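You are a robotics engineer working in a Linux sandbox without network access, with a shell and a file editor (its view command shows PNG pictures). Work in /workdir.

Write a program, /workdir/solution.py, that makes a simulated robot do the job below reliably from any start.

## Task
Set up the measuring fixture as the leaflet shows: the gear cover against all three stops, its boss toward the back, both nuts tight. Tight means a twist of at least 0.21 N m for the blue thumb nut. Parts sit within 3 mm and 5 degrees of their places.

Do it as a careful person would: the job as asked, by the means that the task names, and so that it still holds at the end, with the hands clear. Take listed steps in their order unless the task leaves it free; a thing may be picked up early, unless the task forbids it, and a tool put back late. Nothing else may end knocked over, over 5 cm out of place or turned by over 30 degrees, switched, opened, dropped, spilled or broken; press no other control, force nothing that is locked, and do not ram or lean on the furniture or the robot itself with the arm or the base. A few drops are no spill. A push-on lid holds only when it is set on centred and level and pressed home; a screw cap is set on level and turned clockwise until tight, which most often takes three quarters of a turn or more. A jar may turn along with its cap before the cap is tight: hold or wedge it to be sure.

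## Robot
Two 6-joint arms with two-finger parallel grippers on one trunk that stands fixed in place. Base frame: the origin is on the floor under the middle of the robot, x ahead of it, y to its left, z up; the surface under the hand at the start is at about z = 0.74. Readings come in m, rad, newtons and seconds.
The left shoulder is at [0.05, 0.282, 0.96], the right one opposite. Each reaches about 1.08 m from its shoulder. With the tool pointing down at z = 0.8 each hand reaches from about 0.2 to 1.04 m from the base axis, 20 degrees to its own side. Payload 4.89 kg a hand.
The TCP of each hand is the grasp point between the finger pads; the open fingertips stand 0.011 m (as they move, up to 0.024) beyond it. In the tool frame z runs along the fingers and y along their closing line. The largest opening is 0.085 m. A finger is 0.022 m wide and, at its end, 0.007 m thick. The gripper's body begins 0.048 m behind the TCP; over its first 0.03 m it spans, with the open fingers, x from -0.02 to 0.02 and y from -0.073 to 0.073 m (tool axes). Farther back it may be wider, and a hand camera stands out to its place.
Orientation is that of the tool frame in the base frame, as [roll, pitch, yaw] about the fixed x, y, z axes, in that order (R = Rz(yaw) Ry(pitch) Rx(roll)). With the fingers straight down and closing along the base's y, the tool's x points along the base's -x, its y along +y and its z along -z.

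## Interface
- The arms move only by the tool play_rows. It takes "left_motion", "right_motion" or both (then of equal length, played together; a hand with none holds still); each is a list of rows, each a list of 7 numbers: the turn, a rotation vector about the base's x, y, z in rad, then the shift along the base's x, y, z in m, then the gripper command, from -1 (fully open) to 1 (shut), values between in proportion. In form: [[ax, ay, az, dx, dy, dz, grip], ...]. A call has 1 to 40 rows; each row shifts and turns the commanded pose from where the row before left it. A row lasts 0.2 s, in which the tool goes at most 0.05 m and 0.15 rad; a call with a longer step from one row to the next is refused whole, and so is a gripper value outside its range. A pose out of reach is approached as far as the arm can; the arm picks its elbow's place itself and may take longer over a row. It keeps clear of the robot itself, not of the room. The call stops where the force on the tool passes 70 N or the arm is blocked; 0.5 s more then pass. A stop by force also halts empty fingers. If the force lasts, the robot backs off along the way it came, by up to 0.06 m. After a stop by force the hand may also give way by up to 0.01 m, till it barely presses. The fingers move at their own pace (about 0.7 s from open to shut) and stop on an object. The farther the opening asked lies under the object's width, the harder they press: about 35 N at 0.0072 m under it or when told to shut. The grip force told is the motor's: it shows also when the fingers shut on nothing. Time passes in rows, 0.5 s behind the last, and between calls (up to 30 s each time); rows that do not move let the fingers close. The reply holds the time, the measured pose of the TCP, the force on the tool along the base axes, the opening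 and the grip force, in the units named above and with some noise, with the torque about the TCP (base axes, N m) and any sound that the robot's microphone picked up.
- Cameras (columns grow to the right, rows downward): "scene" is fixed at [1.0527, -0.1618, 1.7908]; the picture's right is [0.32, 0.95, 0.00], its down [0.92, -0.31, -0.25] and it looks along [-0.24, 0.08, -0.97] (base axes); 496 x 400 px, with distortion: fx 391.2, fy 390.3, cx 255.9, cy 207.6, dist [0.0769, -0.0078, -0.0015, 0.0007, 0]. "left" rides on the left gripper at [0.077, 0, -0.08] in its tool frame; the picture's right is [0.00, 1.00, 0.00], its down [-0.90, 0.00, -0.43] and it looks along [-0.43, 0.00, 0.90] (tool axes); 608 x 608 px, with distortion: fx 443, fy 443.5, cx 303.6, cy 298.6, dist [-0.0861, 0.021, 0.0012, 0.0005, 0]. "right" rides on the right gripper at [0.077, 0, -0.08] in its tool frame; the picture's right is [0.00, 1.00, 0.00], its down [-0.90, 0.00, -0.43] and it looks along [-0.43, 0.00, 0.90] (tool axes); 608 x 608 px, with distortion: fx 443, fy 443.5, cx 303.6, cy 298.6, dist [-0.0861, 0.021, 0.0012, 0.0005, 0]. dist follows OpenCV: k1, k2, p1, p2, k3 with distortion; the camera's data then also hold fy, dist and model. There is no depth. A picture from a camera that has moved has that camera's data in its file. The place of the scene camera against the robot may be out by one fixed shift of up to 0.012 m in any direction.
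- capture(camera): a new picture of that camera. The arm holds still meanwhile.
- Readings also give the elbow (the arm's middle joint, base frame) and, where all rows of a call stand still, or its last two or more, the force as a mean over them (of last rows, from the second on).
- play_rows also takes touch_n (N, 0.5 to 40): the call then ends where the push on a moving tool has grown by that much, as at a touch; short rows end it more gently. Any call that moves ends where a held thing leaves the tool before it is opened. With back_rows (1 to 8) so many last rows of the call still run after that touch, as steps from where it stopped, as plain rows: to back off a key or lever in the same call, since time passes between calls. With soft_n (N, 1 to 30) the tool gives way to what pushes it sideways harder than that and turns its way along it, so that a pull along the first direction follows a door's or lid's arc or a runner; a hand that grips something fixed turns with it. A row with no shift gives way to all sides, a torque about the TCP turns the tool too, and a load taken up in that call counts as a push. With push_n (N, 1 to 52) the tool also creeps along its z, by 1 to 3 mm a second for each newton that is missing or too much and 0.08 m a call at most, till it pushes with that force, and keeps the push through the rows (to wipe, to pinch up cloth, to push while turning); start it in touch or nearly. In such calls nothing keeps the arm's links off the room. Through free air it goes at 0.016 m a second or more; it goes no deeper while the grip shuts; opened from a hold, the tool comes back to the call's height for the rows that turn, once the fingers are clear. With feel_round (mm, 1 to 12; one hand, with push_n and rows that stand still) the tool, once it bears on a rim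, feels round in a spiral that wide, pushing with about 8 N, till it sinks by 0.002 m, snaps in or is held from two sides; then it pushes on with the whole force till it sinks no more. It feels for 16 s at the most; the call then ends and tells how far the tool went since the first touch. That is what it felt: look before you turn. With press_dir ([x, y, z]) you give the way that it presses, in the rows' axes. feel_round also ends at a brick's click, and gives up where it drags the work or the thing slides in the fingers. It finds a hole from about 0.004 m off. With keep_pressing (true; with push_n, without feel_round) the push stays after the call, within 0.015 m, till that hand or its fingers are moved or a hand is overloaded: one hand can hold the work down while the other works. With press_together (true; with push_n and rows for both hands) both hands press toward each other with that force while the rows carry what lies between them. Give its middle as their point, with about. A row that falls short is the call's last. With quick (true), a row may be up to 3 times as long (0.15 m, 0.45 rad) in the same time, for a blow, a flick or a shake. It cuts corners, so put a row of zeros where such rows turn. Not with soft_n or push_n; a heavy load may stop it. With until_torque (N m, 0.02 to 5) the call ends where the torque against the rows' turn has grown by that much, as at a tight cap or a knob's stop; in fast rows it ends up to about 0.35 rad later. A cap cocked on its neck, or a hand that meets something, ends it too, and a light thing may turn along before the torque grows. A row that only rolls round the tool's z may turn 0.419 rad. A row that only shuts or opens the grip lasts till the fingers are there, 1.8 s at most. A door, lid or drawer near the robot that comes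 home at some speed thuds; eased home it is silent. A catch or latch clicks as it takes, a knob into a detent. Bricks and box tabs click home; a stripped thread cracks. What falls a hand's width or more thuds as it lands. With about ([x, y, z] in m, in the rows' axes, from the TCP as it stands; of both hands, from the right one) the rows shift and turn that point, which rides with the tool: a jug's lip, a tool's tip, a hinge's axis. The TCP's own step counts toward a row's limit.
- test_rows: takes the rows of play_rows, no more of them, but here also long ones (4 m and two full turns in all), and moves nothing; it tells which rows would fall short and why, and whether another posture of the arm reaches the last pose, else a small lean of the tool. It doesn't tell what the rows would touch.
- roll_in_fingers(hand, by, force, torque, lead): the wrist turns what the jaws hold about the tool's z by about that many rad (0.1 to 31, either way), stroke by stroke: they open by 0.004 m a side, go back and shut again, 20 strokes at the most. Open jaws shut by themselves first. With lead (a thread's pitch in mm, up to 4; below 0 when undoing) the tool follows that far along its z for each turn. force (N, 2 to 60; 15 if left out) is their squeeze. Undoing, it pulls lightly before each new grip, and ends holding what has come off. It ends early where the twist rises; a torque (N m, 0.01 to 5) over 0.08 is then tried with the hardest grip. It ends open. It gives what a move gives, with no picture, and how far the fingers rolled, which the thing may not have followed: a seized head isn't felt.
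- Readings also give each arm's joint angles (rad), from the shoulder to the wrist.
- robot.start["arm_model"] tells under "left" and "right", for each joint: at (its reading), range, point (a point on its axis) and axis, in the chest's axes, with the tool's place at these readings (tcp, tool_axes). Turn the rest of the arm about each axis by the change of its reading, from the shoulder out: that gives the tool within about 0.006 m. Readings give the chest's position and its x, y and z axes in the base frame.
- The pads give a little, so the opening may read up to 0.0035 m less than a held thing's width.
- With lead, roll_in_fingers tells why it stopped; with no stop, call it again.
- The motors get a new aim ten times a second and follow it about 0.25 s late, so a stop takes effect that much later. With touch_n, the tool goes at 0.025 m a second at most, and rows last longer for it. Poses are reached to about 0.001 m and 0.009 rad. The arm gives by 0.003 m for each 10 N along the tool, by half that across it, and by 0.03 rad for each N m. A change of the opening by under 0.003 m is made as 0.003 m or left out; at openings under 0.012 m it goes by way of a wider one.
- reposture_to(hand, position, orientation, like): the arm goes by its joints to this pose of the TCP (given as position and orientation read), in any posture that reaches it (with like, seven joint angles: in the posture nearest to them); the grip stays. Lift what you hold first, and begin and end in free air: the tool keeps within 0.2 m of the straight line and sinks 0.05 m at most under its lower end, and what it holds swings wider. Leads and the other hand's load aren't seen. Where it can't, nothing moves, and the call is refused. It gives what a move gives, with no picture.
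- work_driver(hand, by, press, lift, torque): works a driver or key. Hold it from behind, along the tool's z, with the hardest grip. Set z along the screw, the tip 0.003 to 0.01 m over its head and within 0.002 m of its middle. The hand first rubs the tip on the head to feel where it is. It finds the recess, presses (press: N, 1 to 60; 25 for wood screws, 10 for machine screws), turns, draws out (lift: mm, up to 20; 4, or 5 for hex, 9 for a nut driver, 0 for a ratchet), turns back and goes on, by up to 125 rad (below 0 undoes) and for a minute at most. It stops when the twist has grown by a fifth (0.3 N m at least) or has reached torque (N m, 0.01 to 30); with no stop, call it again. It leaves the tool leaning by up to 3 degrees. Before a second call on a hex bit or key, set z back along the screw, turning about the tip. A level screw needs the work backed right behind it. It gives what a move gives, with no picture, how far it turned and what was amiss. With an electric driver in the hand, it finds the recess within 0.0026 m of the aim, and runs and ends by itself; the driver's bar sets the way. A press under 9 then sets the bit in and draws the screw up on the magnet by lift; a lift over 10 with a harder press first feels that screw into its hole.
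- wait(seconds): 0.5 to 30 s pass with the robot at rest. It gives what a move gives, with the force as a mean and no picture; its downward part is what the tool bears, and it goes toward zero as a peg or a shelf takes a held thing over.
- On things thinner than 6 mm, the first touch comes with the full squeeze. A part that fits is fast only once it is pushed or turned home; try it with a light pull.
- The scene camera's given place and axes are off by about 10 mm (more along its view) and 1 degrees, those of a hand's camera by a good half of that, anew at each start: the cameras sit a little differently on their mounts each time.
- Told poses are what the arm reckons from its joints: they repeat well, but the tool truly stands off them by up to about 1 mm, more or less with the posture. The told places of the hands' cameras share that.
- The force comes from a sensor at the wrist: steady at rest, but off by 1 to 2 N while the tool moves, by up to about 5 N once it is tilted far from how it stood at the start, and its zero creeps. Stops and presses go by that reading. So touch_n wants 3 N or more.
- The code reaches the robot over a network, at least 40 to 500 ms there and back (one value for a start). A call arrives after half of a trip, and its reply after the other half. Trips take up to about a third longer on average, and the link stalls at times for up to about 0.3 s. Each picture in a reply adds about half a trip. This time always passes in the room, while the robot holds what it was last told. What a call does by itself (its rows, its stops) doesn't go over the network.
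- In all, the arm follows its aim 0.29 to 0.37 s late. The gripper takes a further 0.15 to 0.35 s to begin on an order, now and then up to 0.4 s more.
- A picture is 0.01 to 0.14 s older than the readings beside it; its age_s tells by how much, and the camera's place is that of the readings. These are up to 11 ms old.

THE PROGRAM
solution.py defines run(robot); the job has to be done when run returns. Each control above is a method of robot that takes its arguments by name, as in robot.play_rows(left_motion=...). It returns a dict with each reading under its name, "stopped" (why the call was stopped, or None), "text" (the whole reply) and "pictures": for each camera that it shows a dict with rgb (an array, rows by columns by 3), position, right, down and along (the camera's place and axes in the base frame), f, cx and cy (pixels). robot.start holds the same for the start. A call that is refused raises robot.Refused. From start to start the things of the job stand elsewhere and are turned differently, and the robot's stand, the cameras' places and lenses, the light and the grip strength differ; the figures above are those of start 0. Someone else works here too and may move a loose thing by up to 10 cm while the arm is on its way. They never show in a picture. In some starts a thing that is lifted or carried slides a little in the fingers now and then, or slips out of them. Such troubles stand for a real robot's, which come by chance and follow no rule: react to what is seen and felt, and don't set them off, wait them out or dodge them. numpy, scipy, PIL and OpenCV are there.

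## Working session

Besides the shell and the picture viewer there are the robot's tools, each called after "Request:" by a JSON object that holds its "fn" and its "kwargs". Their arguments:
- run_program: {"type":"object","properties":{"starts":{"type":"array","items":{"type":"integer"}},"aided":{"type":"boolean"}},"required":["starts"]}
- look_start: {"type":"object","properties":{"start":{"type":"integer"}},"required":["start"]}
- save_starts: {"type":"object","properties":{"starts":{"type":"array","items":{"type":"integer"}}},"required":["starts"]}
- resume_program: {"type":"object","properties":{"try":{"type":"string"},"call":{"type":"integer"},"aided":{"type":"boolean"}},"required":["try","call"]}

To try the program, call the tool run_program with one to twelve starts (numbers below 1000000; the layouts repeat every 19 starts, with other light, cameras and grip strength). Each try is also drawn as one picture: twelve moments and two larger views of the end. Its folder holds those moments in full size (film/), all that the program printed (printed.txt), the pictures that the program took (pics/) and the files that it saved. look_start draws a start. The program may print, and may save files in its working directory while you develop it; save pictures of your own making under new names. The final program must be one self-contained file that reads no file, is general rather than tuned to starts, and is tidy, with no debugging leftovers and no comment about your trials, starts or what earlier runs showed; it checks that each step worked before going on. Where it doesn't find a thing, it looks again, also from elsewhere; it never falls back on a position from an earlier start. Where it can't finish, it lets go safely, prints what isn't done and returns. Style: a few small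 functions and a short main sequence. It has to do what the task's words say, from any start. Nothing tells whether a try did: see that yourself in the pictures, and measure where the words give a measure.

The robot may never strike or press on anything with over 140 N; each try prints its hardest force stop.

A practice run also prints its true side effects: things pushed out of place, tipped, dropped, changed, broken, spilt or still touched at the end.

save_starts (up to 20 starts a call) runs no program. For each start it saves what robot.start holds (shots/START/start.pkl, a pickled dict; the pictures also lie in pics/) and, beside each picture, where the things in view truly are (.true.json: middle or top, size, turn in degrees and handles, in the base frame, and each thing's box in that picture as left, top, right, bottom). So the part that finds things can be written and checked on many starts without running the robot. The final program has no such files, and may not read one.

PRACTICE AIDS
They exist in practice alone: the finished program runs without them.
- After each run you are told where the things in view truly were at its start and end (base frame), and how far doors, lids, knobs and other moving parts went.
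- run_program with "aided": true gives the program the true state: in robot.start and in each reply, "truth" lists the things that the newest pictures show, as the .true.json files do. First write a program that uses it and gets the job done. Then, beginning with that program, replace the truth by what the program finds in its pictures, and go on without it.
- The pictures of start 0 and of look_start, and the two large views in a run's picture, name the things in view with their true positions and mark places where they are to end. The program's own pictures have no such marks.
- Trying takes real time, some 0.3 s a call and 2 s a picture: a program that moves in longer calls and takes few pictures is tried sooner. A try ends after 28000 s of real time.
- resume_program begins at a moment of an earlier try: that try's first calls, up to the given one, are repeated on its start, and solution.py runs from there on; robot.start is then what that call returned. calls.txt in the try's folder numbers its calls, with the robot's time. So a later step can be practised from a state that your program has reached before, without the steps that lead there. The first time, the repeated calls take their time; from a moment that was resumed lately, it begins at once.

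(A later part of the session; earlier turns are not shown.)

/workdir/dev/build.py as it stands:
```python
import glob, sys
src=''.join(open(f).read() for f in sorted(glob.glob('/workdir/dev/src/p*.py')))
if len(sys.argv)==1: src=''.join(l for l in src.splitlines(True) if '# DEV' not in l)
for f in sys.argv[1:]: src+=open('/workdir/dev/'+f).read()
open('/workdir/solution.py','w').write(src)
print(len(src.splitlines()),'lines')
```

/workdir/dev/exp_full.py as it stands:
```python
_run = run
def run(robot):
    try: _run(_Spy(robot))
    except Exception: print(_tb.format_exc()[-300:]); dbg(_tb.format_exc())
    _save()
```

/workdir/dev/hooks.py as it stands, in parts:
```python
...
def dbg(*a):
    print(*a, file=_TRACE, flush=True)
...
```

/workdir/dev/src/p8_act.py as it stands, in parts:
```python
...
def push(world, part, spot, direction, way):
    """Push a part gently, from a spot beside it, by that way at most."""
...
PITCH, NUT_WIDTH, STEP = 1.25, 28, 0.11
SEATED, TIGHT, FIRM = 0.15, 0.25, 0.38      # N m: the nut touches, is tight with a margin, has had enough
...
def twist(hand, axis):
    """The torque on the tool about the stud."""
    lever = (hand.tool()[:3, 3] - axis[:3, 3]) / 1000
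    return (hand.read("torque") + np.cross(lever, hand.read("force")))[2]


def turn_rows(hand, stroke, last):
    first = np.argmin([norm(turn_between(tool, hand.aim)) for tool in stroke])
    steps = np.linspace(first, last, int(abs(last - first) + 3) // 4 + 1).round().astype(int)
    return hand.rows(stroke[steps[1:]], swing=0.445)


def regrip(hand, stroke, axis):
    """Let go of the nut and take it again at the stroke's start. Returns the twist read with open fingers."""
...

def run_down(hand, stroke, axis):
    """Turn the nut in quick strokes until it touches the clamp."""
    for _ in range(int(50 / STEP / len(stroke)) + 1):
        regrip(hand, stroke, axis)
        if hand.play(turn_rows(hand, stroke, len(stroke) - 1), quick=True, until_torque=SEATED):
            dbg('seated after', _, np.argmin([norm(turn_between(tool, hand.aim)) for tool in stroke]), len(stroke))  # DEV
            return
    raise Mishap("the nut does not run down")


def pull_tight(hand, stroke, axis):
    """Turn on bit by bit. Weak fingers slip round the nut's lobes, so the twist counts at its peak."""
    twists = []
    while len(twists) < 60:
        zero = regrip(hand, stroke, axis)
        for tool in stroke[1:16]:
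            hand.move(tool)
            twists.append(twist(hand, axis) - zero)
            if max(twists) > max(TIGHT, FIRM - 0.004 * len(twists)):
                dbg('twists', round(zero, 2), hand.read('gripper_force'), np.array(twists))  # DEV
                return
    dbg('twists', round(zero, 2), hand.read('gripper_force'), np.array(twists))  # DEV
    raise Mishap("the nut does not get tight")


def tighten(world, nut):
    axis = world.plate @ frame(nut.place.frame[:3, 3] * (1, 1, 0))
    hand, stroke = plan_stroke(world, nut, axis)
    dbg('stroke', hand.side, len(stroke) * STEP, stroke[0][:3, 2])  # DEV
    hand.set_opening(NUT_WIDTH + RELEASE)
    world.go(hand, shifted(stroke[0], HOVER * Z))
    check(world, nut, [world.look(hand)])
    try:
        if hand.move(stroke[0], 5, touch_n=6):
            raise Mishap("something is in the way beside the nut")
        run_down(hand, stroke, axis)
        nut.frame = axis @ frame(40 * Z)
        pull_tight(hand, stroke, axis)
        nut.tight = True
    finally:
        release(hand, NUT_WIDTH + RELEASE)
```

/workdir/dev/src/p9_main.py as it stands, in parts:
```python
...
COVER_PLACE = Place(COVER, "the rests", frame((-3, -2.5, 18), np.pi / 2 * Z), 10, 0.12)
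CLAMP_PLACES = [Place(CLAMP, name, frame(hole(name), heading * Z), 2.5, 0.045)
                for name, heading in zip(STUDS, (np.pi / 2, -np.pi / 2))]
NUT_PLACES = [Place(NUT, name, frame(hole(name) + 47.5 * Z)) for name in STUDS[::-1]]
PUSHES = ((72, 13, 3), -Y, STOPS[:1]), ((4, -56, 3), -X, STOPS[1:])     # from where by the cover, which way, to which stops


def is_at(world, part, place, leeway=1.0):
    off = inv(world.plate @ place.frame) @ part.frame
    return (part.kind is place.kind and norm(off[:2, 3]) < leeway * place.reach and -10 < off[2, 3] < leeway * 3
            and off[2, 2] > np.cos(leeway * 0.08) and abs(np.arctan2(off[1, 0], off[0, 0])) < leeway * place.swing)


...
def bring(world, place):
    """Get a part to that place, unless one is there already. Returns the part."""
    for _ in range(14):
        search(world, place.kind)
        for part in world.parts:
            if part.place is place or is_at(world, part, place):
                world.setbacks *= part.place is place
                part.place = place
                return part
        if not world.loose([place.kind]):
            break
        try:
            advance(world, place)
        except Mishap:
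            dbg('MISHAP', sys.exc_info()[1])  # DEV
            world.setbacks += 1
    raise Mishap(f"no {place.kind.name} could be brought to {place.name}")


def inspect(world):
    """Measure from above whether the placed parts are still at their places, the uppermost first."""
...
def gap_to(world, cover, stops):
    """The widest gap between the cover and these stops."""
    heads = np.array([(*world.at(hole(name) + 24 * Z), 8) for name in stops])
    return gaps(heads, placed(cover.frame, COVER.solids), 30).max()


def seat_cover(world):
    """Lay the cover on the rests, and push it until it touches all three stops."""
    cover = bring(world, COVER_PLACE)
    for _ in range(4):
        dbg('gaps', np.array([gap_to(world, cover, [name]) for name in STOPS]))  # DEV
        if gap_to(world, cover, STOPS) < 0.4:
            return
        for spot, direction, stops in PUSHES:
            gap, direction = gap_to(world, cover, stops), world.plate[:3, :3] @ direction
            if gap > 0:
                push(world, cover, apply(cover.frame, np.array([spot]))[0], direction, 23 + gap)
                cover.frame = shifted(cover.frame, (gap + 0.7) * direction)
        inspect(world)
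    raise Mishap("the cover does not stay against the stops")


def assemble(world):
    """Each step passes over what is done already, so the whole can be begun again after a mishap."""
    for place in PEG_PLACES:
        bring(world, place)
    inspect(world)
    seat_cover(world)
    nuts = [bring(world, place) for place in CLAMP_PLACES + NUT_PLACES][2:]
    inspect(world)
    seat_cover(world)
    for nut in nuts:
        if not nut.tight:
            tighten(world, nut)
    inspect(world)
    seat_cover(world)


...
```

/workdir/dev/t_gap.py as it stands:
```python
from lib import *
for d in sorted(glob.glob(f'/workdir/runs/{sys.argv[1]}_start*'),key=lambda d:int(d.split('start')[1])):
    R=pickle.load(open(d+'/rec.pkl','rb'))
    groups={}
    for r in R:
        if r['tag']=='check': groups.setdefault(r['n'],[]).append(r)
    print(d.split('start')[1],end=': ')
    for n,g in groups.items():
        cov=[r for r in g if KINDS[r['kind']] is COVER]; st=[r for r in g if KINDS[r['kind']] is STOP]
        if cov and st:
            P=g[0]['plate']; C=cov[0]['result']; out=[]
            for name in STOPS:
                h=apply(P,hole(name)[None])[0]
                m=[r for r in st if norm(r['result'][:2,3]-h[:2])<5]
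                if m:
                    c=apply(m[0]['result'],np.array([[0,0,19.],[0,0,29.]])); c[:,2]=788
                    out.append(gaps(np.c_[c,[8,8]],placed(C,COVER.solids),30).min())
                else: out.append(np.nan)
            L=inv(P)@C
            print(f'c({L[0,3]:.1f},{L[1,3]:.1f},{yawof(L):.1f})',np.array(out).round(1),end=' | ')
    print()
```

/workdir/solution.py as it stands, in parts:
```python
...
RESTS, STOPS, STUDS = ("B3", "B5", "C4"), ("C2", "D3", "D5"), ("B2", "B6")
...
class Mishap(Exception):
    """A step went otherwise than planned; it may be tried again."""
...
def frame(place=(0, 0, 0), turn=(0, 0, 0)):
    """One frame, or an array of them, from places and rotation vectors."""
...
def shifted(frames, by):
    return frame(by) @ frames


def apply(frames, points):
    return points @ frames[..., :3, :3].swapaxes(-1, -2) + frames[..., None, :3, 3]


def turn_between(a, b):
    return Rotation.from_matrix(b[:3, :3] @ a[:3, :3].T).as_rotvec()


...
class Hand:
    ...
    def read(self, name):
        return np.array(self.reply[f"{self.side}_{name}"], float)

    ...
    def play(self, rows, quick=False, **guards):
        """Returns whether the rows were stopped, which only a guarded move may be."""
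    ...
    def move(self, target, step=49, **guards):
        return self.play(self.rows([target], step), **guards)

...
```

```bash
cd /workdir/dev; cp -r src src_v2; python3 - <<'E'
import re
def sub(f,a,b):
    s=open(f).read(); assert s.count(a)==1,(f,a,s.count(a)); open(f,'w').write(s.replace(a,b))
f='src/p8_act.py'
s=open(f).read()
i=s.index('def run_down'); j=s.index('def tighten')
s=s[:i]+'''def pull_tight(hand, stroke, axis):
    """Turn on bit by bit while the nut resists. Returns whether it is tight.

    Weak fingers slip round the nut's lobes, so the twist counts at its peak.
    """
    twists = []
    while len(twists) < 60 and max(twists, default=SEATED) > SEATED / 1.5:
        zero = regrip(hand, stroke, axis)
        for tool in stroke[1:16]:
            hand.move(tool)
            twists.append(twist(hand, axis) - zero)
            if max(twists) > max(TIGHT, FIRM - 0.004 * len(twists)):
                dbg('twists', round(zero, 2), hand.read('gripper_force'), np.array(twists))  # DEV
                return True
    dbg('twists', round(zero, 2), hand.read('gripper_force'), np.array(twists))  # DEV
    return False


def screw_down(hand, stroke, axis):
    """Run the nut down in quick strokes until it touches the clamp, and pull it tight."""
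    for _ in range(int(50 / STEP / len(stroke)) + 2):
        regrip(hand, stroke, axis)
        touched = hand.play(turn_rows(hand, stroke, len(stroke) - 1), quick=True, until_torque=SEATED)
        if touched: dbg('seated after', _, np.argmin([norm(turn_between(tool, hand.aim)) for tool in stroke]), len(stroke))  # DEV
        if touched and pull_tight(hand, stroke, axis):
            return
    raise Mishap("the nut does not get tight")


'''+s[j:]
open(f,'w').write(s)
sub(f,'''        run_down(hand, stroke, axis)
        nut.frame = axis @ frame(40 * Z)
        pull_tight(hand, stroke, axis)
        nut.tight = True
''','''        screw_down(hand, stroke, axis)
        nut.frame, nut.tight = axis @ frame(40 * Z), True
''')
f='src/p9_main.py'
sub(f,'''PUSHES = ((72, 13, 3), -Y, STOPS[:1]), ((4, -56, 3), -X, STOPS[1:])     # from where by the cover, which way, to which stops
''','''Push = namedtuple("Push", "spot direction stops")       # the spot is in the cover's frame
SIDEWAYS, BACKWARD = Push((72, 13, 3), -Y, STOPS[:1]), Push((4, -56, 3), -X, STOPS[1:])
''')
sub(f,'''            if part.place is place or is_at(world, part, place):
                world.setbacks *= part.place is place
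                part.place = place
                return part
''','''            if part.place is not place and is_at(world, part, place):
                part.place, world.setbacks = place, 0
            if part.place is place:
                return part
''')
sub(f,'''        for spot, direction, stops in PUSHES:
            gap, direction = gap_to(world, cover, stops), world.plate[:3, :3] @ direction
            if gap > 0:
                push(world, cover, apply(cover.frame, np.array([spot]))[0], direction, 23 + gap)
                cover.frame = shifted(cover.frame, (gap + 0.7) * direction)
''','''        for spot, direction, stops in (SIDEWAYS, BACKWARD, SIDEWAYS):
            gap, direction = gap_to(world, cover, stops), world.plate[:3, :3] @ direction
            push(world, cover, apply(cover.frame, np.array([spot]))[0], direction, 23 + gap)
            cover.frame = shifted(cover.frame, (gap + 0.7) * direction)
''')
sub(f,'''    nuts = [bring(world, place) for place in CLAMP_PLACES + NUT_PLACES][2:]
    inspect(world)
    seat_cover(world)
    for nut in nuts:
        if not nut.tight:
            tighten(world, nut)
    inspect(world)
    seat_cover(world)
''','''    for place in CLAMP_PLACES:
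        bring(world, place)
    nuts = [bring(world, place) for place in NUT_PLACES]
    inspect(world)
    seat_cover(world)
    for nut in nuts:
        if not nut.tight:
            tighten(world, nut)
    inspect(world)
    seat_cover(world)
''')
sub(f,'''    """Lay the cover on the rests, and push it until it touches all three stops."""
    cover = bring(world, COVER_PLACE)
    for _ in range(4):
        dbg('gaps', np.array([gap_to(world, cover, [name]) for name in STOPS]))  # DEV
        if gap_to(world, cover, STOPS) < 0.4:
            return
''','''    """Lay the cover on the rests, and push it until it touches all three stops. Once clamped, it is only checked."""
    cover, clamped = bring(world, COVER_PLACE), any(part.tight for part in world.parts)
    for _ in range(4):
        dbg('gaps', np.array([gap_to(world, cover, [name]) for name in STOPS]))  # DEV
        if gap_to(world, cover, STOPS) < (1.0 if clamped else 0.2):
            return
        if clamped:
            break
''')
E
python3 build.py; python3 -m pyflakes ../solution.py 2>&1 | head; python3 build.py hooks.py exp_full.py; python3 -m py_compile ../solution.py; sed -n '/^def seat_cover/,/^def persist/p' src/p9_main.py
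```

```text
1488 lines
python3.13: No module named pyflakes
1544 lines
def seat_cover(world):
    """Lay the cover on the rests, and push it until it touches all three stops. Once clamped, it is only checked."""
    cover, clamped = bring(world, COVER_PLACE), any(part.tight for part in world.parts)
    for _ in range(4):
        dbg('gaps', np.array([gap_to(world, cover, [name]) for name in STOPS]))  # DEV
        if gap_to(world, cover, STOPS) < (1.0 if clamped else 0.2):
            return
        if clamped:
            break
        for spot, direction, stops in (SIDEWAYS, BACKWARD, SIDEWAYS):
            gap, direction = gap_to(world, cover, stops), world.plate[:3, :3] @ direction
            push(world, cover, apply(cover.frame, np.array([spot]))[0], direction, 23 + gap)
            cover.frame = shifted(cover.frame, (gap + 0.7) * direction)
        inspect(world)
    raise Mishap("the cover does not stay against the stops")


def assemble(world):
    """Each step passes over what is done already, so the whole can be begun again after a mishap."""
    for place in PEG_PLACES:
        bring(world, place)
    inspect(world)
    seat_cover(world)
    for place in CLAMP_PLACES:
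        bring(world, place)
    nuts = [bring(world, place) for place in NUT_PLACES]
    inspect(world)
    seat_cover(world)
    for nut in nuts:
        if not nut.tight:
            tighten(world, nut)
    inspect(world)
    seat_cover(world)


def persist(step, world, tries):
```

```bash
cd /workdir/dev; sed -i 's/(1.0 if clamped else 0.2)/(1.0 if clamped else 0.4)/' src/p9_main.py; python3 build.py hooks.py exp_full.py; python3 -m py_compile ../solution.py
```

```text
1544 lines
```

Request:
{"fn": "run_program", "kwargs": {"starts": [19,20,21,26,27,28,29,30,31,32,33,36]}}

```text
start 19: the program ran to its end; ended at 605 s after 291 calls; force stops 0; side effects: none; picture: runs/014_start19/film.png
truly, at the start (base frame, m): short rest peg middle [0.761, -0.361, 0.755], turned 142.0 degrees; short rest peg middle [0.608, -0.198, 0.755], turned 67.0 degrees; short rest peg middle [0.65, -0.281, 0.763], turned -46.0 degrees; tall stop peg middle [0.739, -0.285, 0.769], turned -171.0 degrees; tall stop peg middle [0.698, -0.331, 0.769], turned -122.0 degrees; tall stop peg middle [0.655, -0.048, 0.769], turned -164.0 degrees; gear cover middle [0.71, 0.295, 0.762], turned -40.0 degrees; strap clamp middle [0.945, -0.362, 0.752], turned 100.0 degrees; strap clamp middle [0.907, -0.206, 0.756], turned -100.0 degrees; blue thumb nut middle [0.832, 0.206, 0.756], turned -167.0 degrees; blue thumb nut middle [0.855, 0.28, 0.756], turned 90.0 degrees; fixture leaflet middle [0.515, 0.08, 0.873], turned 90.0 degrees; grid plate middle [0.785, 0.01, 0.786], turned 90.0 degrees; fixture kit board middle [0.785, 0.01, 0.759], turned 90.0 degrees
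truly, at the end (base frame, m): tall stop peg middle [0.77, -0.05, 0.773], turned -172.0 degrees; tall stop peg middle [0.74, 0.04, 0.773], turned -125.0 degrees; tall stop peg middle [0.739, -0.02, 0.773], turned -171.0 degrees; gear cover middle [0.779, 0.005, 0.796], turned 90.0 degrees; strap clamp middle [0.8, 0.072, 0.784], turned -89.0 degrees; strap clamp middle [0.8, -0.051, 0.784], turned 90.0 degrees; blue thumb nut middle [0.8, -0.05, 0.812], turned 154.0 degrees; blue thumb nut middle [0.8, 0.07, 0.812], turned 61.0 degrees

start 20: the program ran to its end; ended at 714 s after 348 calls; force stops 0; side effects: none; picture: runs/014_start20/film.png
truly, at the start (base frame, m): short rest peg middle [0.779, -0.259, 0.755], turned -37.0 degrees; short rest peg middle [0.838, -0.034, 0.763], turned -34.0 degrees; short rest peg middle [0.71, -0.17, 0.755], turned 130.0 degrees; tall stop peg middle [0.83, -0.199, 0.76], turned -138.0 degrees; tall stop peg middle [0.714, -0.12, 0.761], turned -167.0 degrees; tall stop peg middle [0.91, -0.087, 0.756], turned 91.0 degrees; gear cover middle [0.809, 0.408, 0.762], turned 29.0 degrees; strap clamp middle [1.023, -0.174, 0.756], turned -143.0 degrees; strap clamp middle [1.008, -0.081, 0.756], turned -151.0 degrees; blue thumb nut middle [0.955, 0.3, 0.756], turned 90.0 degrees; blue thumb nut middle [0.955, 0.38, 0.756], turned 90.0 degrees; fixture leaflet middle [0.615, 0.18, 0.873], turned 90.0 degrees; grid plate middle [0.885, 0.11, 0.786], turned 90.0 degrees; fixture kit board middle [0.885, 0.11, 0.759], turned 90.0 degrees
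truly, at the end (base frame, m): tall stop peg middle [0.84, 0.08, 0.773], turned 117.0 degrees; tall stop peg middle [0.87, 0.05, 0.773], turned -81.0 degrees; tall stop peg middle [0.84, 0.14, 0.773], turned 63.0 degrees; gear cover middle [0.88, 0.105, 0.796], turned 90.0 degrees; strap clamp middle [0.9, 0.049, 0.784], turned 90.0 degrees; strap clamp middle [0.9, 0.172, 0.784], turned -90.0 degrees; blue thumb nut middle [0.9, 0.05, 0.812], turned 60.0 degrees; blue thumb nut middle [0.9, 0.17, 0.812], turned 54.0 degrees

start 21: the program ran to its end; ended at 777 s after 329 calls; force stops 0; side effects: none; picture: runs/014_start21/film.png
truly, at the start (base frame, m): short rest peg middle [0.833, -0.463, 0.755], turned -166.0 degrees; short rest peg middle [0.709, -0.063, 0.763], turned -16.0 degrees; short rest peg middle [0.874, -0.422, 0.763], turned 66.0 degrees; tall stop peg middle [0.643, -0.411, 0.748], turned -92.0 degrees; tall stop peg middle [0.701, -0.36, 0.756], turned 90.0 degrees; tall stop peg middle [0.73, -0.23, 0.769], turned -158.0 degrees; gear cover middle [0.81, 0.171, 0.762], turned -98.0 degrees; strap clamp middle [0.874, -0.364, 0.756], turned 162.0 degrees; strap clamp middle [0.991, -0.269, 0.753], turned -40.0 degrees; blue thumb nut middle [0.905, 0.1, 0.756], turned 90.0 degrees; blue thumb nut middle [0.905, 0.18, 0.756], turned 90.0 degrees; fixture leaflet middle [0.562, 0.027, 0.873], turned 90.0 degrees
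truly, at the end (base frame, m): tall stop peg middle [0.79, -0.12, 0.773], turned -64.0 degrees; tall stop peg middle [0.79, -0.06, 0.773], turned -171.0 degrees; tall stop peg middle [0.82, -0.15, 0.773], turned -171.0 degrees; gear cover middle [0.83, -0.094, 0.796], turned 90.0 degrees; strap clamp middle [0.85, -0.151, 0.784], turned 90.0 degrees; strap clamp middle [0.85, -0.028, 0.784], turned -90.0 degrees; blue thumb nut middle [0.85, -0.03, 0.812], turned 46.0 degrees; blue thumb nut middle [0.85, -0.15, 0.812], turned 63.0 degrees

start 26: the program ran to its end; ended at 798 s after 387 calls; force stops 0; side effects: none; picture: runs/014_start26/film.png
truly, at the start (base frame, m): short rest peg middle [0.742, -0.225, 0.763], turned -51.0 degrees; short rest peg middle [0.668, -0.062, 0.763], turned 48.0 degrees; short rest peg middle [0.777, -0.322, 0.763], turned 2.0 degrees; tall stop peg middle [0.809, -0.279, 0.756], turned -94.0 degrees; tall stop peg middle [0.797, -0.141, 0.769], turned 22.0 degrees; tall stop peg middle [0.594, -0.159, 0.748], turned 88.0 degrees; gear cover middle [0.729, 0.342, 0.762], turned -139.0 degrees; strap clamp middle [0.925, -0.283, 0.756], turned 90.0 degrees; strap clamp middle [0.953, -0.217, 0.753], turned 0.0 degrees; blue thumb nut middle [0.855, 0.2, 0.756], turned 90.0 degrees; blue thumb nut middle [0.855, 0.28, 0.756], turned 90.0 degrees; fixture leaflet middle [0.515, 0.08, 0.873], turned 90.0 degrees
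truly, at the end (base frame, m): tall stop peg middle [0.74, -0.02, 0.773], turned 153.0 degrees; tall stop peg middle [0.77, -0.05, 0.773], turned 9.0 degrees; tall stop peg middle [0.74, 0.041, 0.773], turned 45.0 degrees; gear cover middle [0.78, 0.005, 0.796], turned 90.0 degrees; strap clamp middle [0.8, 0.072, 0.784], turned -90.0 degrees; strap clamp middle [0.8, -0.051, 0.784], turned 90.0 degrees; blue thumb nut middle [0.8, 0.07, 0.812], turned 44.0 degrees; blue thumb nut middle [0.8, -0.05, 0.812], turned 56.0 degrees

start 27: the program ran to its end; ended at 645 s after 303 calls; force stops 0; side effects: none; picture: runs/014_start27/film.png
truly, at the start (base frame, m): short rest peg middle [0.649, -0.394, 0.763], turned -18.0 degrees; short rest peg middle [0.65, -0.185, 0.763], turned 176.0 degrees; short rest peg middle [0.708, -0.456, 0.755], turned 168.0 degrees; tall stop peg middle [0.795, -0.292, 0.769], turned -103.0 degrees; tall stop peg middle [0.647, -0.438, 0.769], turned -144.0 degrees; tall stop peg middle [0.677, -0.22, 0.769], turned -148.0 degrees; gear cover middle [0.758, 0.171, 0.762], turned -107.0 degrees; strap clamp middle [0.891, -0.403, 0.756], turned -45.0 degrees; strap clamp middle [0.876, -0.264, 0.768], turned 99.0 degrees; blue thumb nut middle [0.855, 0.1, 0.756], turned 90.0 degrees; blue thumb nut middle [0.855, 0.18, 0.756], turned 90.0 degrees; fixture leaflet middle [0.511, 0.004, 0.873], turned 90.0 degrees; grid plate middle [0.785, -0.09, 0.786], turned 90.0 degrees
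truly, at the end (base frame, m): short rest peg middle [0.8, -0.06, 0.767], turned -74.0 degrees; short rest peg middle [0.8, -0.12, 0.767], turned -96.0 degrees; tall stop peg middle [0.77, -0.15, 0.773], turned -99.0 degrees; tall stop peg middle [0.74, -0.06, 0.773], turned -153.0 degrees; tall stop peg middle [0.74, -0.12, 0.773], turned -142.0 degrees; gear cover middle [0.78, -0.095, 0.796], turned 90.0 degrees; strap clamp middle [0.8, -0.028, 0.784], turned -87.0 degrees; strap clamp middle [0.801, -0.151, 0.784], turned 90.0 degrees; blue thumb nut middle [0.8, -0.15, 0.812], turned 61.0 degrees; blue thumb nut middle [0.8, -0.03, 0.812], turned 66.0 degrees

start 28: the program ran to its end; ended at 615 s after 277 calls; force stops 0; side effects: none; picture: runs/014_start28/film.png
truly, at the start (base frame, m): short rest peg middle [0.652, -0.236, 0.763], turned -58.0 degrees; short rest peg middle [0.694, 0.081, 0.763], turned 172.0 degrees; short rest peg middle [0.729, -0.304, 0.755], turned 124.0 degrees; tall stop peg middle [0.693, -0.286, 0.769], turned 119.0 degrees; tall stop peg middle [0.797, -0.194, 0.769], turned -57.0 degrees; tall stop peg middle [0.663, -0.062, 0.769], turned 6.0 degrees; gear cover middle [0.723, 0.335, 0.762], turned 51.0 degrees; strap clamp middle [0.972, -0.277, 0.748], turned 65.0 degrees; strap clamp middle [0.885, -0.138, 0.756], turned -179.0 degrees; blue thumb nut middle [0.855, 0.25, 0.756], turned 90.0 degrees; blue thumb nut middle [0.855, 0.33, 0.756], turned 90.0 degrees; fixture leaflet middle [0.515, 0.13, 0.873], turned 90.0 degrees; grid plate middle [0.785, 0.06, 0.786], turned 90.0 degrees; fixture kit board middle [0.785, 0.06, 0.759], turned 90.0 degrees
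truly, at the end (base frame, m): tall stop peg middle [0.77, 0.0, 0.773], turned 117.0 degrees; tall stop peg middle [0.74, 0.09, 0.773], turned -50.0 degrees; tall stop peg middle [0.739, 0.03, 0.773], turned 9.0 degrees; gear cover middle [0.779, 0.055, 0.796], turned 90.0 degrees; strap clamp middle [0.8, 0.122, 0.784], turned -90.0 degrees; strap clamp middle [0.8, -0.001, 0.784], turned 90.0 degrees; blue thumb nut middle [0.8, 0.0, 0.812], turned 55.0 degrees; blue thumb nut middle [0.8, 0.12, 0.812], turned 49.0 degrees

start 29: the program ran to its end; ended at 1434 s after 554 calls; force stops 0; side effects: none; picture: runs/014_start29/film.png
truly, at the start (base frame, m): short rest peg middle [0.643, -0.243, 0.763], turned -152.0 degrees; short rest peg middle [0.603, -0.098, 0.755], turned -56.0 degrees; short rest peg middle [0.695, -0.264, 0.755], turned 14.0 degrees; tall stop peg middle [0.776, -0.244, 0.769], turned 132.0 degrees; tall stop peg middle [0.791, -0.152, 0.769], turned 81.0 degrees; tall stop peg middle [0.688, 0.089, 0.769], turned 104.0 degrees; gear cover middle [0.692, 0.351, 0.762], turned 52.0 degrees; strap clamp middle [0.867, -0.194, 0.756], turned -79.0 degrees; strap clamp middle [0.925, -0.104, 0.756], turned -120.0 degrees; blue thumb nut middle [0.855, 0.3, 0.756], turned 90.0 degrees; blue thumb nut middle [0.783, 0.429, 0.756], turned -104.0 degrees; fixture leaflet middle [0.515, 0.18, 0.873], turned 90.0 degrees; grid plate middle [0.785, 0.11, 0.786], turned 90.0 degrees; fixture kit board middle [0.785, 0.11, 0.759], turned 90.0 degrees
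truly, at the end (base frame, m): short rest peg middle [0.8, 0.08, 0.767], turned -176.0 degrees; short rest peg middle [0.8, 0.14, 0.767], turned -90.0 degrees; tall stop peg middle [0.74, 0.14, 0.773], turned 135.0 degrees; tall stop peg middle [0.739, 0.08, 0.773], turned 82.0 degrees; tall stop peg middle [0.77, 0.049, 0.773], turned 117.0 degrees; gear cover middle [0.779, 0.105, 0.796], turned 89.0 degrees; strap clamp middle [0.8, 0.048, 0.784], turned 90.0 degrees; strap clamp middle [0.796, 0.271, 0.768], turned 90.0 degrees; blue thumb nut middle [0.664, 0.129, 0.756], turned 91.0 degrees; blue thumb nut middle [0.783, 0.429, 0.756], turned -104.0 degrees
Not finished: no strap clamp could be brought to B6. Not done: strap clamp at B6, thumb nut at B6, thumb nut at B2.

start 30: the program ran to its end; ended at 598 s after 286 calls; force stops 0; side effects: none; picture: runs/014_start30/film.png
truly, at the start (base frame, m): short rest peg middle [0.825, -0.203, 0.763], turned 153.0 degrees; short rest peg middle [0.616, -0.073, 0.755], turned 72.0 degrees; short rest peg middle [0.816, -0.159, 0.763], turned 35.0 degrees; tall stop peg middle [0.823, -0.036, 0.769], turned -111.0 degrees; tall stop peg middle [0.683, -0.221, 0.769], turned -49.0 degrees; tall stop peg middle [0.636, 0.007, 0.769], turned 100.0 degrees; gear cover middle [0.711, 0.387, 0.762], turned 144.0 degrees; strap clamp middle [0.925, -0.241, 0.753], turned -126.0 degrees; strap clamp middle [0.912, -0.044, 0.756], turned 139.0 degrees; blue thumb nut middle [0.855, 0.3, 0.756], turned 90.0 degrees; blue thumb nut middle [0.855, 0.38, 0.756], turned 90.0 degrees; fixture leaflet middle [0.515, 0.18, 0.873], turned 90.0 degrees; grid plate middle [0.785, 0.11, 0.786],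 turned 90.0 degrees; fixture kit board middle [0.785, 0.11, 0.759], turned 90.0 degrees
truly, at the end (base frame, m): tall stop peg middle [0.74, 0.14, 0.773], turned -117.0 degrees; tall stop peg middle [0.74, 0.08, 0.773], turned -45.0 degrees; tall stop peg middle [0.77, 0.049, 0.773], turned 134.0 degrees; gear cover middle [0.78, 0.105, 0.796], turned 89.0 degrees; strap clamp middle [0.8, 0.171, 0.784], turned -89.0 degrees; strap clamp middle [0.8, 0.049, 0.784], turned 90.0 degrees; blue thumb nut middle [0.8, 0.05, 0.812], turned 50.0 degrees; blue thumb nut middle [0.8, 0.17, 0.812], turned 62.0 degrees

start 31: the program ran to its end; ended at 789 s after 371 calls; force stops 0; side effects: none; picture: runs/014_start31/film.png
truly, at the start (base frame, m): short rest peg middle [0.76, -0.246, 0.763], turned 117.0 degrees; short rest peg middle [0.754, 0.123, 0.763], turned -167.0 degrees; short rest peg middle [0.721, -0.141, 0.755], turned 88.0 degrees; tall stop peg middle [0.84, -0.231, 0.769], turned 52.0 degrees; tall stop peg middle [0.73, -0.201, 0.769], turned 96.0 degrees; tall stop peg middle [0.741, 0.075, 0.769], turned -112.0 degrees; gear cover middle [0.778, 0.423, 0.762], turned -124.0 degrees; strap clamp middle [1.002, -0.283, 0.751], turned 14.0 degrees; strap clamp middle [1.07, -0.057, 0.753], turned -28.0 degrees; blue thumb nut middle [0.955, 0.3, 0.756], turned 90.0 degrees; blue thumb nut middle [0.955, 0.38, 0.756], turned 90.0 degrees; fixture leaflet middle [0.605, 0.204, 0.873], turned 90.0 degrees
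truly, at the end (base frame, m): tall stop peg middle [0.84, 0.14, 0.773], turned 81.0 degrees; tall stop peg middle [0.839, 0.08, 0.773], turned 100.0 degrees; tall stop peg middle [0.87, 0.049, 0.773], turned -63.0 degrees; gear cover middle [0.879, 0.105, 0.796], turned 90.0 degrees; strap clamp middle [0.9, 0.048, 0.784], turned 89.0 degrees; strap clamp middle [0.9, 0.171, 0.784], turned -90.0 degrees; blue thumb nut middle [0.9, 0.05, 0.812], turned 49.0 degrees; blue thumb nut middle [0.9, 0.17, 0.812], turned 55.0 degrees; fixture leaflet middle [0.605, 0.204, 0.873], turned 90.0 degrees

start 32: the program ran to its end; ended at 4043 s after 1485 calls; force stops 0; side effects: none; picture: runs/014_start32/film.png
truly, at the start (base frame, m): short rest peg middle [0.797, -0.243, 0.763], turned -141.0 degrees; short rest peg middle [0.674, 0.023, 0.763], turned -90.0 degrees; short rest peg middle [0.722, -0.244, 0.763], turned 7.0 degrees; tall stop peg middle [0.808, -0.209, 0.769], turned 114.0 degrees; tall stop peg middle [0.73, -0.316, 0.769], turned 57.0 degrees; tall stop peg middle [0.605, -0.209, 0.761], turned -147.0 degrees; gear cover middle [0.75, 0.234, 0.762], turned 58.0 degrees; strap clamp middle [0.963, -0.26, 0.753], turned -3.0 degrees; strap clamp middle [0.961, -0.341, 0.748], turned 52.0 degrees; blue thumb nut middle [0.855, 0.2, 0.756], turned 90.0 degrees; blue thumb nut middle [0.855, 0.28, 0.756], turned 90.0 degrees; fixture leaflet middle [0.515, 0.08, 0.873], turned 90.0 degrees; grid plate middle [0.785, 0.01, 0.786], turned 90.0 degrees; fixture kit board middle [0.785, 0.01, 0.759], turned 90.0 degrees
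truly, at the end (base frame, m): short rest peg middle [0.772, 0.002, 0.767], turned -147.0 degrees; short rest peg middle [0.802, -0.028, 0.767], turned -19.0 degrees; short rest peg middle [0.802, 0.032, 0.767], turned -54.0 degrees; tall stop peg middle [0.663, 0.145, 0.756], turned 1.0 degrees; tall stop peg middle [0.741, 0.032, 0.773], turned 48.0 degrees; tall stop peg middle [0.773, -0.058, 0.773], turned -152.0 degrees; gear cover middle [0.904, -0.31, 0.762], turned 45.0 degrees; strap clamp middle [0.803, -0.062, 0.781], turned 86.0 degrees; strap clamp middle [0.664, 0.33, 0.756], turned 180.0 degrees; blue thumb nut middle [0.776, 0.291, 0.756], turned 91.0 degrees; blue thumb nut middle [0.88, -0.079, 0.762], turned 86.0 degrees
Not finished: no stop peg could be brought to D3. Not done: stop peg at D3, gear cover at the rests, strap clamp at B2, strap clamp at B6, thumb nut at B6, thumb nut at B2.

start 33: the program ran to its end; ended at 601 s after 293 calls; force stops 0; side effects: none; picture: runs/014_start33/film.png
truly, at the start (base frame, m): short rest peg middle [0.821, -0.26, 0.763], turned -101.0 degrees; short rest peg middle [0.695, -0.115, 0.763], turned -10.0 degrees; short rest peg middle [0.66, -0.332, 0.763], turned -173.0 degrees; tall stop peg middle [0.721, -0.248, 0.769], turned -115.0 degrees; tall stop peg middle [0.649, -0.284, 0.769], turned -59.0 degrees; tall stop peg middle [0.689, 0.063, 0.769], turned -145.0 degrees; gear cover middle [0.693, 0.256, 0.762], turned 90.0 degrees; strap clamp middle [0.946, -0.266, 0.752], turned 118.0 degrees; strap clamp middle [0.898, -0.147, 0.756], turned -150.0 degrees; blue thumb nut middle [0.855, 0.2, 0.756], turned 90.0 degrees; blue thumb nut middle [0.855, 0.28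, 0.756], turned 90.0 degrees; fixture leaflet middle [0.515, 0.08, 0.873], turned 90.0 degrees; grid plate middle [0.785, 0.01, 0.786], turned 90.0 degrees; fixture kit board middle [0.785, 0.01, 0.759], turned 90.0 degrees
truly, at the end (base frame, m): tall stop peg middle [0.77, -0.05, 0.773], turned -118.0 degrees; tall stop peg middle [0.74, -0.02, 0.773], turned -63.0 degrees; tall stop peg middle [0.74, 0.04, 0.773], turned -135.0 degrees; gear cover middle [0.779, 0.005, 0.796], turned 90.0 degrees; strap clamp middle [0.8, 0.072, 0.784], turned -90.0 degrees; strap clamp middle [0.8, -0.051, 0.784], turned 90.0 degrees; blue thumb nut middle [0.8, -0.05, 0.812], turned 32.0 degrees; blue thumb nut middle [0.8, 0.07, 0.812], turned 63.0 degrees

start 36: the program ran to its end; ended at 776 s after 336 calls; force stops 0; side effects: none; picture: runs/014_start36/film.png
truly, at the start (base frame, m): short rest peg middle [0.74, -0.202, 0.763], turned 126.0 degrees; short rest peg middle [0.788, 0.017, 0.763], turned 136.0 degrees; short rest peg middle [0.918, -0.223, 0.763], turned 170.0 degrees; tall stop peg middle [0.689, -0.289, 0.748], turned 89.0 degrees; tall stop peg middle [0.906, -0.287, 0.769], turned -153.0 degrees; tall stop peg middle [0.754, -0.077, 0.756], turned -126.0 degrees; gear cover middle [0.786, 0.3, 0.762], turned 45.0 degrees; strap clamp middle [1.041, -0.305, 0.753], turned -65.0 degrees; strap clamp middle [1.029, -0.121, 0.756], turned -63.0 degrees; blue thumb nut middle [0.955, 0.25, 0.756], turned 90.0 degrees; blue thumb nut middle [0.877, 0.376, 0.756], turned -95.0 degrees; fixture leaflet middle [0.615, 0.13, 0.873], turned 90.0 degrees
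truly, at the end (base frame, m): tall stop peg middle [0.84, 0.03, 0.773], turned -6.0 degrees; tall stop peg middle [0.87, 0.0, 0.773], turned -153.0 degrees; tall stop peg middle [0.84, 0.09, 0.773], turned 27.0 degrees; gear cover middle [0.88, 0.056, 0.796], turned 90.0 degrees; strap clamp middle [0.9, -0.001, 0.784], turned 90.0 degrees; strap clamp middle [0.9, 0.122, 0.784], turned -90.0 degrees; blue thumb nut middle [0.9, 0.0, 0.812], turned 48.0 degrees; blue thumb nut middle [0.9, 0.12, 0.812], turned -144.0 degrees
```

```bash
cd /workdir/dev; python3 t_sum.py 014 | cut -c1-150 | uniq -c | head -90; python3 t_gap.py 014 | cut -c1-200
```

```text
      1 19 gaps [-1.14 -0.54 -0.05] push 3 felt 2 tw ['0.41/8/g36', '0.36/15/g36'] tilt 
      1       MISHAP the fingers did not get hold of a gear cover
      1 20 gaps [-0.87 -0.56 -0.28] push 3 felt 2 tw ['0.33/13/g30', '0.35/8/g30'] tilt 
      1       MISHAP the fingers did not get hold of a stop peg
      1 21 gaps [-0.65 -0.25 -0.26] push 3 felt 4 tw ['0.27/28/g28', '0.34/11/g28'] tilt 
      1       MISHAP a stop peg is not where it was
      1 26 gaps [-1.02 -0.89 -0.29] push 3 felt 2 tw ['0.35/17/g30', '0.36/7/g30'] tilt 
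      1       MISHAP slip
      1       MISHAP a strap clamp is not where it was
      1       MISHAP the fingers did not get hold of a strap clamp
      1       MISHAP a strap clamp is not where it was
      1 27 gaps [-1.44 -0.64 -0.17] push 3 felt 4 tw ['0.36/6/g40', '0.42/7/g41'] tilt 
      2       MISHAP slip
      1 28 gaps [-1.14 -0.82 -0.38] push 3 felt 0 tw ['0.38/6/g44', '0.38/4/g44'] tilt 
      1 29 gaps [-1.35 -1.04 -0.48] push 3 felt 5 tw [] tilt 
      3       MISHAP the strap clamp can't be put down as it is held
      1       MISHAP a strap clamp is not where it was
      9       MISHAP no strap clamp can be taken up
      1       RESTART no strap clamp could be brought to B6
     14       MISHAP no strap clamp can be taken up
      1       RESTART no strap clamp could be brought to B6
     14       MISHAP no strap clamp can be taken up
      1       RESTART no strap clamp could be brought to B6
     14       MISHAP no strap clamp can be taken up
      1       RESTART no strap clamp could be brought to B6
     14       MISHAP no strap clamp can be taken up
      1       RESTART no strap clamp could be brought to B6
      1 30 gaps [-1.34 -0.82 -0.17] push 3 felt 3 tw ['0.35/9/g38', '0.38/9/g38'] tilt 
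      1 31 gaps [-1.04 -0.61 -0.23] push 3 felt 5 tw ['0.37/5/g41', '0.39/8/g42'] tilt 
      1       MISHAP the strap clamp can't be put down as it is held
      1       MISHAP no strap clamp can be taken up
      1 32 gaps [-1.94 -0.79 -0.78] push 3 felt 74 tw [] tilt 
      2       MISHAP a strap clamp is not where it was
      2       MISHAP slip
      9       MISHAP the gear cover does not go into its place
      1       RESTART no gear cover could be brought to the rests
      1       RESTART a stop peg is not where it was
      1       MISHAP the fingers did not get hold of a gear cover
      1       MISHAP a strap clamp is not where it was
      1       MISHAP the fingers did not get hold of a stop peg
      1       MISHAP a stop peg lies the other way round
      1       MISHAP a stop peg is not where it was
      1       MISHAP the stop peg can't be put down as it is held
      2       MISHAP the stop peg does not go into its place
      1       MISHAP a stop peg is not where it was
      1       MISHAP the stop peg does not go into its place
      1       RESTART no stop peg could be brought to D3
      3       MISHAP the stop peg does not go into its place
      1       MISHAP a stop peg is not where it was
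      2       MISHAP the stop peg does not go into its place
      1       MISHAP the fingers did not get hold of a stop peg
      1       MISHAP a stop peg is not where it was
      1       MISHAP a stop peg lies the other way round
      2       MISHAP the stop peg does not go into its place
      1       RESTART no stop peg could be brought to D3
     11       MISHAP the stop peg does not go into its place
      1       MISHAP slip
      1       MISHAP a stop peg is not where it was
      1       RESTART no stop peg could be brought to D3
      1 33 gaps [-1.28 -0.86 -0.34] push 3 felt 1 tw ['0.34/10/g32', '0.36/6/g32'] tilt 
      1       MISHAP a thumb nut is not where it was
      1 36 gaps [-0.56 -0.25 -0.36] push 3 felt 3 tw ['0.38/8/g35', '-0.02/15/g34', '0.38/2/g34'] tilt 
19: c(-5.7,-6.0,89.8) [-0.1 -0.2  0. ] | c(-5.6,-5.6,89.4) [-0.3 -0.2  0. ] | c(-5.4,-5.2,89.5) [-0.1 -0.3 -0. ] | 
20: c(-5.9,-6.0,90.3) [-0.2  0.2 -0. ] | c(-5.9,-5.5,89.8) [-0.  -0.1 -0.1] | c(-5.5,-4.9,89.7) [-0.1 -0.1 -0.1] | 
21: c(-5.3,-5.7,91.1) [-0.2  0.4  0. ] | c(-5.1,-5.4,90.6) [-0.5  0.6  0.1] | c(-5.4,-4.6,90.0) [-0.1 -0.1 -0.1] | 
26: c(-6.3,-5.9,90.0) [-0. -0.  0.] | c(-6.0,-5.5,89.6) [-0.1  0.  -0. ] | c(-5.7,-5.1,89.4) [-0.  -0.1 -0.1] | 
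27: c(-5.8,-6.0,89.7) [ 0.1 -0.1 -0.1] | c(-5.6,-5.6,89.5) [-0.1 -0.   0.1] | c(-5.5,-5.5,89.6) [-0.1 -0.1  0. ] | 
28: c(-6.0,-5.9,90.0) [-0.1 -0.2 -0. ] | c(-5.9,-5.6,89.7) [-0.1 -0.1  0.1] | c(-5.7,-5.2,89.6) [-0.1 -0.3 -0.1] | 
29: c(-6.2,-5.8,90.0) [-0.1 -0.2 -0.2] | c(-5.7,-5.2,89.5) [-0.1  0.1 -0.1] | c(-5.8,-5.4,89.5) [-0.2 -0.  -0.2] | c(-5.7,-5.4,89.5) [-0.1 -0.  -0.1] | c(-5.8,-5.4,89.5) [-0.1 -0.1 -0.2] | 
30: c(-6.0,-6.0,89.8) [-0.1 -0.1 -0.1] | c(-5.8,-5.7,89.4) [-0.4 -0.  -0.1] | c(-5.6,-5.4,89.4) [-0.2 -0.1 -0. ] | 
31: c(-5.9,-5.9,90.2) [-0.2  0.3  0.1] | c(-5.9,-5.5,89.7) [-0.3 -0.  -0. ] | c(-5.6,-5.1,89.6) [-0.3 -0.   0. ] | 
32: c(-5.8,-5.9,90.0) [-0.  -0.1  0.1] | 
33: c(-5.9,-6.0,89.8) [-0.7 -0.1 -0.2] | c(-5.8,-5.7,89.6) [-0.1 -0.1 -0.2] | c(-5.7,-5.3,89.5) [-0.1 -0.2 -0. ] | 
36: c(-5.5,-5.7,90.8) [-0.   0.2  0.2] | c(-5.6,-5.5,90.6) [-0.1 -0.1  0. ] | c(-5.4,-4.5,90.1) [-0. -0. -0.] | 
```

```bash
cd /workdir; grep -v "^#" runs/014_start29/trace.txt | awk '/^gaps/{c++} c>=2' | cut -c1-130 | head -100
```

```text
gaps [-1.82 -1.15 -1.13]
PLAN strap clamp right 4.4 22 36 [-0.05  0.32 -0.95] [ 15.09 -59.98   0.  ]
check strap clamp 0.98 1 [-0.87 -1.37 -0.19] [ 0.21  0.26 -0.3 ]
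held strap clamp 0.34 [-0.14 -0.38  0.01] [ 0.01 -0.01 -0.08]
lowered 1.7
check strap clamp 0.73 1 [ 0.3   0.66 -0.  ] [-0.01  0.01  0.2 ]
PLAN strap clamp right 7.4 22 36 [ 0.43  0.72 -0.54] [14.91 60.02  0.  ]
check strap clamp 0.78 1 [-0.58  0.73 -0.03] [0.04 0.03 0.42]
held strap clamp 0.95 [-5.36 -0.27 -2.57] [-0.    0.29 -0.42]
lowered 28.0
felt [ 0.73 -3.18 10.98]
held strap clamp 0.38 [ 3.28 -0.03  5.88] [  0.01 -14.39   0.11]
held strap clamp 0.76 [ 2.75 -0.05 -3.93] [  0.01 -14.41  -0.02]
MISHAP the strap clamp can't be put down as it is held
found strap clamp [ 131.54 -230.77  -21.3 ] [ 0. -0.  1.] 0.65 2 -25.3
found strap clamp [ 132.02 -228.13   -8.5 ] [-0.23 -0.41  0.88] 0.77 4 -0.8
PLAN strap clamp right 10.0 22 36 [ 0.42  0.74 -0.53] [14.91 60.02  0.  ]
check strap clamp 0.8 1 [ 0.24  0.3  -0.03] [ 0.05  0.08 -0.11]
held strap clamp 0.96 [-4.4  -0.38  1.05] [-0.01 -4.09 -0.  ]
lowered 28.4
felt [ 0.91 -2.71  8.  ]
held strap clamp 0.52 [ 3.54 -0.03  1.69] [ -0.01 -14.75  -0.08]
held strap clamp 0.79 [ 1.73  0.11 -2.14] [  0.   -13.    -0.47]
MISHAP the strap clamp can't be put down as it is held
found strap clamp [ 120.68 -247.99  -22.16] [ 0.  0. -1.] 0.85 2 -26.2
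found strap clamp [ 121.2  -245.72   -7.61] [-0.24 -0.44  0.87] 0.85 4 -1.0
PLAN strap clamp right 11.4 22 36 [ 0.42  0.75 -0.5 ] [14.91 60.02  0.  ]
check strap clamp 0.8 1 [ 0.51  0.42 -0.09] [-0.01  0.04  0.36]
held strap clamp 0.86 [-1.03 -0.72  0.1 ] [-0.03 -0.22 -0.02]
lowered 29.0
felt [-0.01 -1.75 14.51]
held strap clamp 0.55 [1.25 0.26 3.13] [  0.   -17.95  -0.18]
held strap clamp 0.89 [ 1.35  0.09 -1.06] [  0.   -14.02  -0.36]
MISHAP the strap clamp can't be put down as it is held
found strap clamp [ 113.02 -262.18  -20.77] [ 0. -0.  1.] 0.67 2 -24.8
found strap clamp [ 112.69 -260.15   -8.87] [-0.25 -0.42  0.88] 0.82 4 -1.6
PLAN strap clamp right 13.3 22 30 [ 0.43  0.74 -0.52] [14.91 60.02  0.  ]
check strap clamp 0.85 1 [ 0.45  0.45 -0.07] [ 0.08  0.12 -0.06]
held strap clamp 0.89 [-1.82 -0.16  0.07] [ 0.02 -0.14 -0.12]
lowered 29.1
felt [ 0.03 -2.24 12.62]
held strap clamp 0.43 [ 1.45 -0.29  6.47] [ 0.   -1.36 -0.29]
lowered 5.2
felt [-3.31 10.86 -0.17]
check strap clamp 0.01 1 [-1.07  0.01 -0.  ] [ 0.   -0.03 -0.55]
MISHAP a strap clamp is not where it was
found strap clamp [ 10.36 161.37   3.94] [ 0. -0. -1.] 0.96 2 -0.1
PLAN thumb nut left 5.5 28 42 [ 0.  0. -1.] [-120.03   19.82  -16.  ]
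check thumb nut 0.76 1 [1.74 0.98 0.04] [-0.01  0.   -0.21]
held thumb nut 0.85 [0.21 0.42 0.07] [0.   0.03 0.  ]
lowered 0.7
check thumb nut 0.87 1 [-0.86 -0.65  0.01] [ 0.   -0.    0.24]
MISHAP no strap clamp can be taken up
found strap clamp [ 10.53 161.26   2.82] [ 0. -0. -1.] 0.91 2 -1.2
MISHAP no strap clamp can be taken up
found strap clamp [ 10.54 161.26   2.72] [ 0. -0. -1.] 0.92 2 -1.3
MISHAP no strap clamp can be taken up
found strap clamp [ 10.53 161.49   3.07] [ 0.  0. -1.] 0.94 2 -0.9
MISHAP no strap clamp can be taken up
found strap clamp [ 10.34 161.43   3.61] [ 0. -0. -1.] 0.92 2 -0.4
MISHAP no strap clamp can be taken up
found strap clamp [ 10.58 161.24   2.52] [ 0. -0. -1.] 0.93 2 -1.5
MISHAP no strap clamp can be taken up
found strap clamp [ 10.42 161.56   3.62] [ 0. -0. -1.] 0.99 2 -0.4
MISHAP no strap clamp can be taken up
found strap clamp [ 10.31 161.35   3.87] [ 0. -0. -1.] 0.93 2 -0.1
MISHAP no strap clamp can be taken up
found strap clamp [ 10.41 161.54   3.63] [ 0. -0. -1.] 0.96 2 -0.4
MISHAP no strap clamp can be taken up
RESTART no strap clamp could be brought to B6
check strap clamp 0.98 2 [0.19 0.19 0.1 ] [ 0.56 -0.37  0.08]
check gear cover 0.93 2 [0.43 0.59 0.1 ] [ 0.    0.28 -0.46]
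check stop peg 0.99 2 [ 0.08  0.14 -0.22] [-0.1  -0.23  0.32]
check stop peg 0.94 2 [-0.26  0.81  0.51] [ 0.35 -0.27 -0.78]
check stop peg 0.96 2 [ 0.38  0.21 -0.43] [ 0.14  0.86 -0.38]
gaps [-1.15 -0.88 -0.38]
found strap clamp [ 10.42 161.55   3.64] [ 0. -0. -1.] 0.86 2 -0.4
MISHAP no strap clamp can be taken up
found strap clamp [ 10.46 161.49   3.46] [ 0. -0. -1.] 0.92 2 -0.6
MISHAP no strap clamp can be taken up
found strap clamp [ 10.49 161.51   3.55] [ 0. -0. -1.] 0.93 2 -0.5
MISHAP no strap clamp can be taken up
found strap clamp [ 10.41 161.57   3.58] [ 0. -0. -1.] 0.9 2 -0.4
MISHAP no strap clamp can be taken up
found strap clamp [ 10.44 161.5    3.52] [ 0. -0. -1.] 0.98 2 -0.5
MISHAP no strap clamp can be taken up
found strap clamp [ 10.49 161.55   3.48] [ 0.  0. -1.] 0.95 2 -0.5
MISHAP no strap clamp can be taken up
found strap clamp [ 10.46 161.38   2.88] [ 0. -0. -1.] 0.94 2 -1.1
MISHAP no strap clamp can be taken up
found strap clamp [ 10.43 161.6    3.57] [ 0.  0. -1.] 0.88 2 -0.4
MISHAP no strap clamp can be taken up
found strap clamp [ 10.44 161.35   2.93] [ 0. -0. -1.] 0.97 2 -1.1
MISHAP no strap clamp can be taken up
found strap clamp [ 10.43 161.37   3.2 ] [ 0. -0. -1.] 0.95 2 -0.8
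MISHAP no strap clamp can be taken up
found strap clamp [ 10.41 161.61   3.6 ] [ 0. -0. -1.] 0.88 2 -0.4
MISHAP no strap clamp can be taken up
found strap clamp [ 10.41 161.4    3.01] [ 0. -0. -1.] 0.97 2 -1.0
MISHAP no strap clamp can be taken up
```

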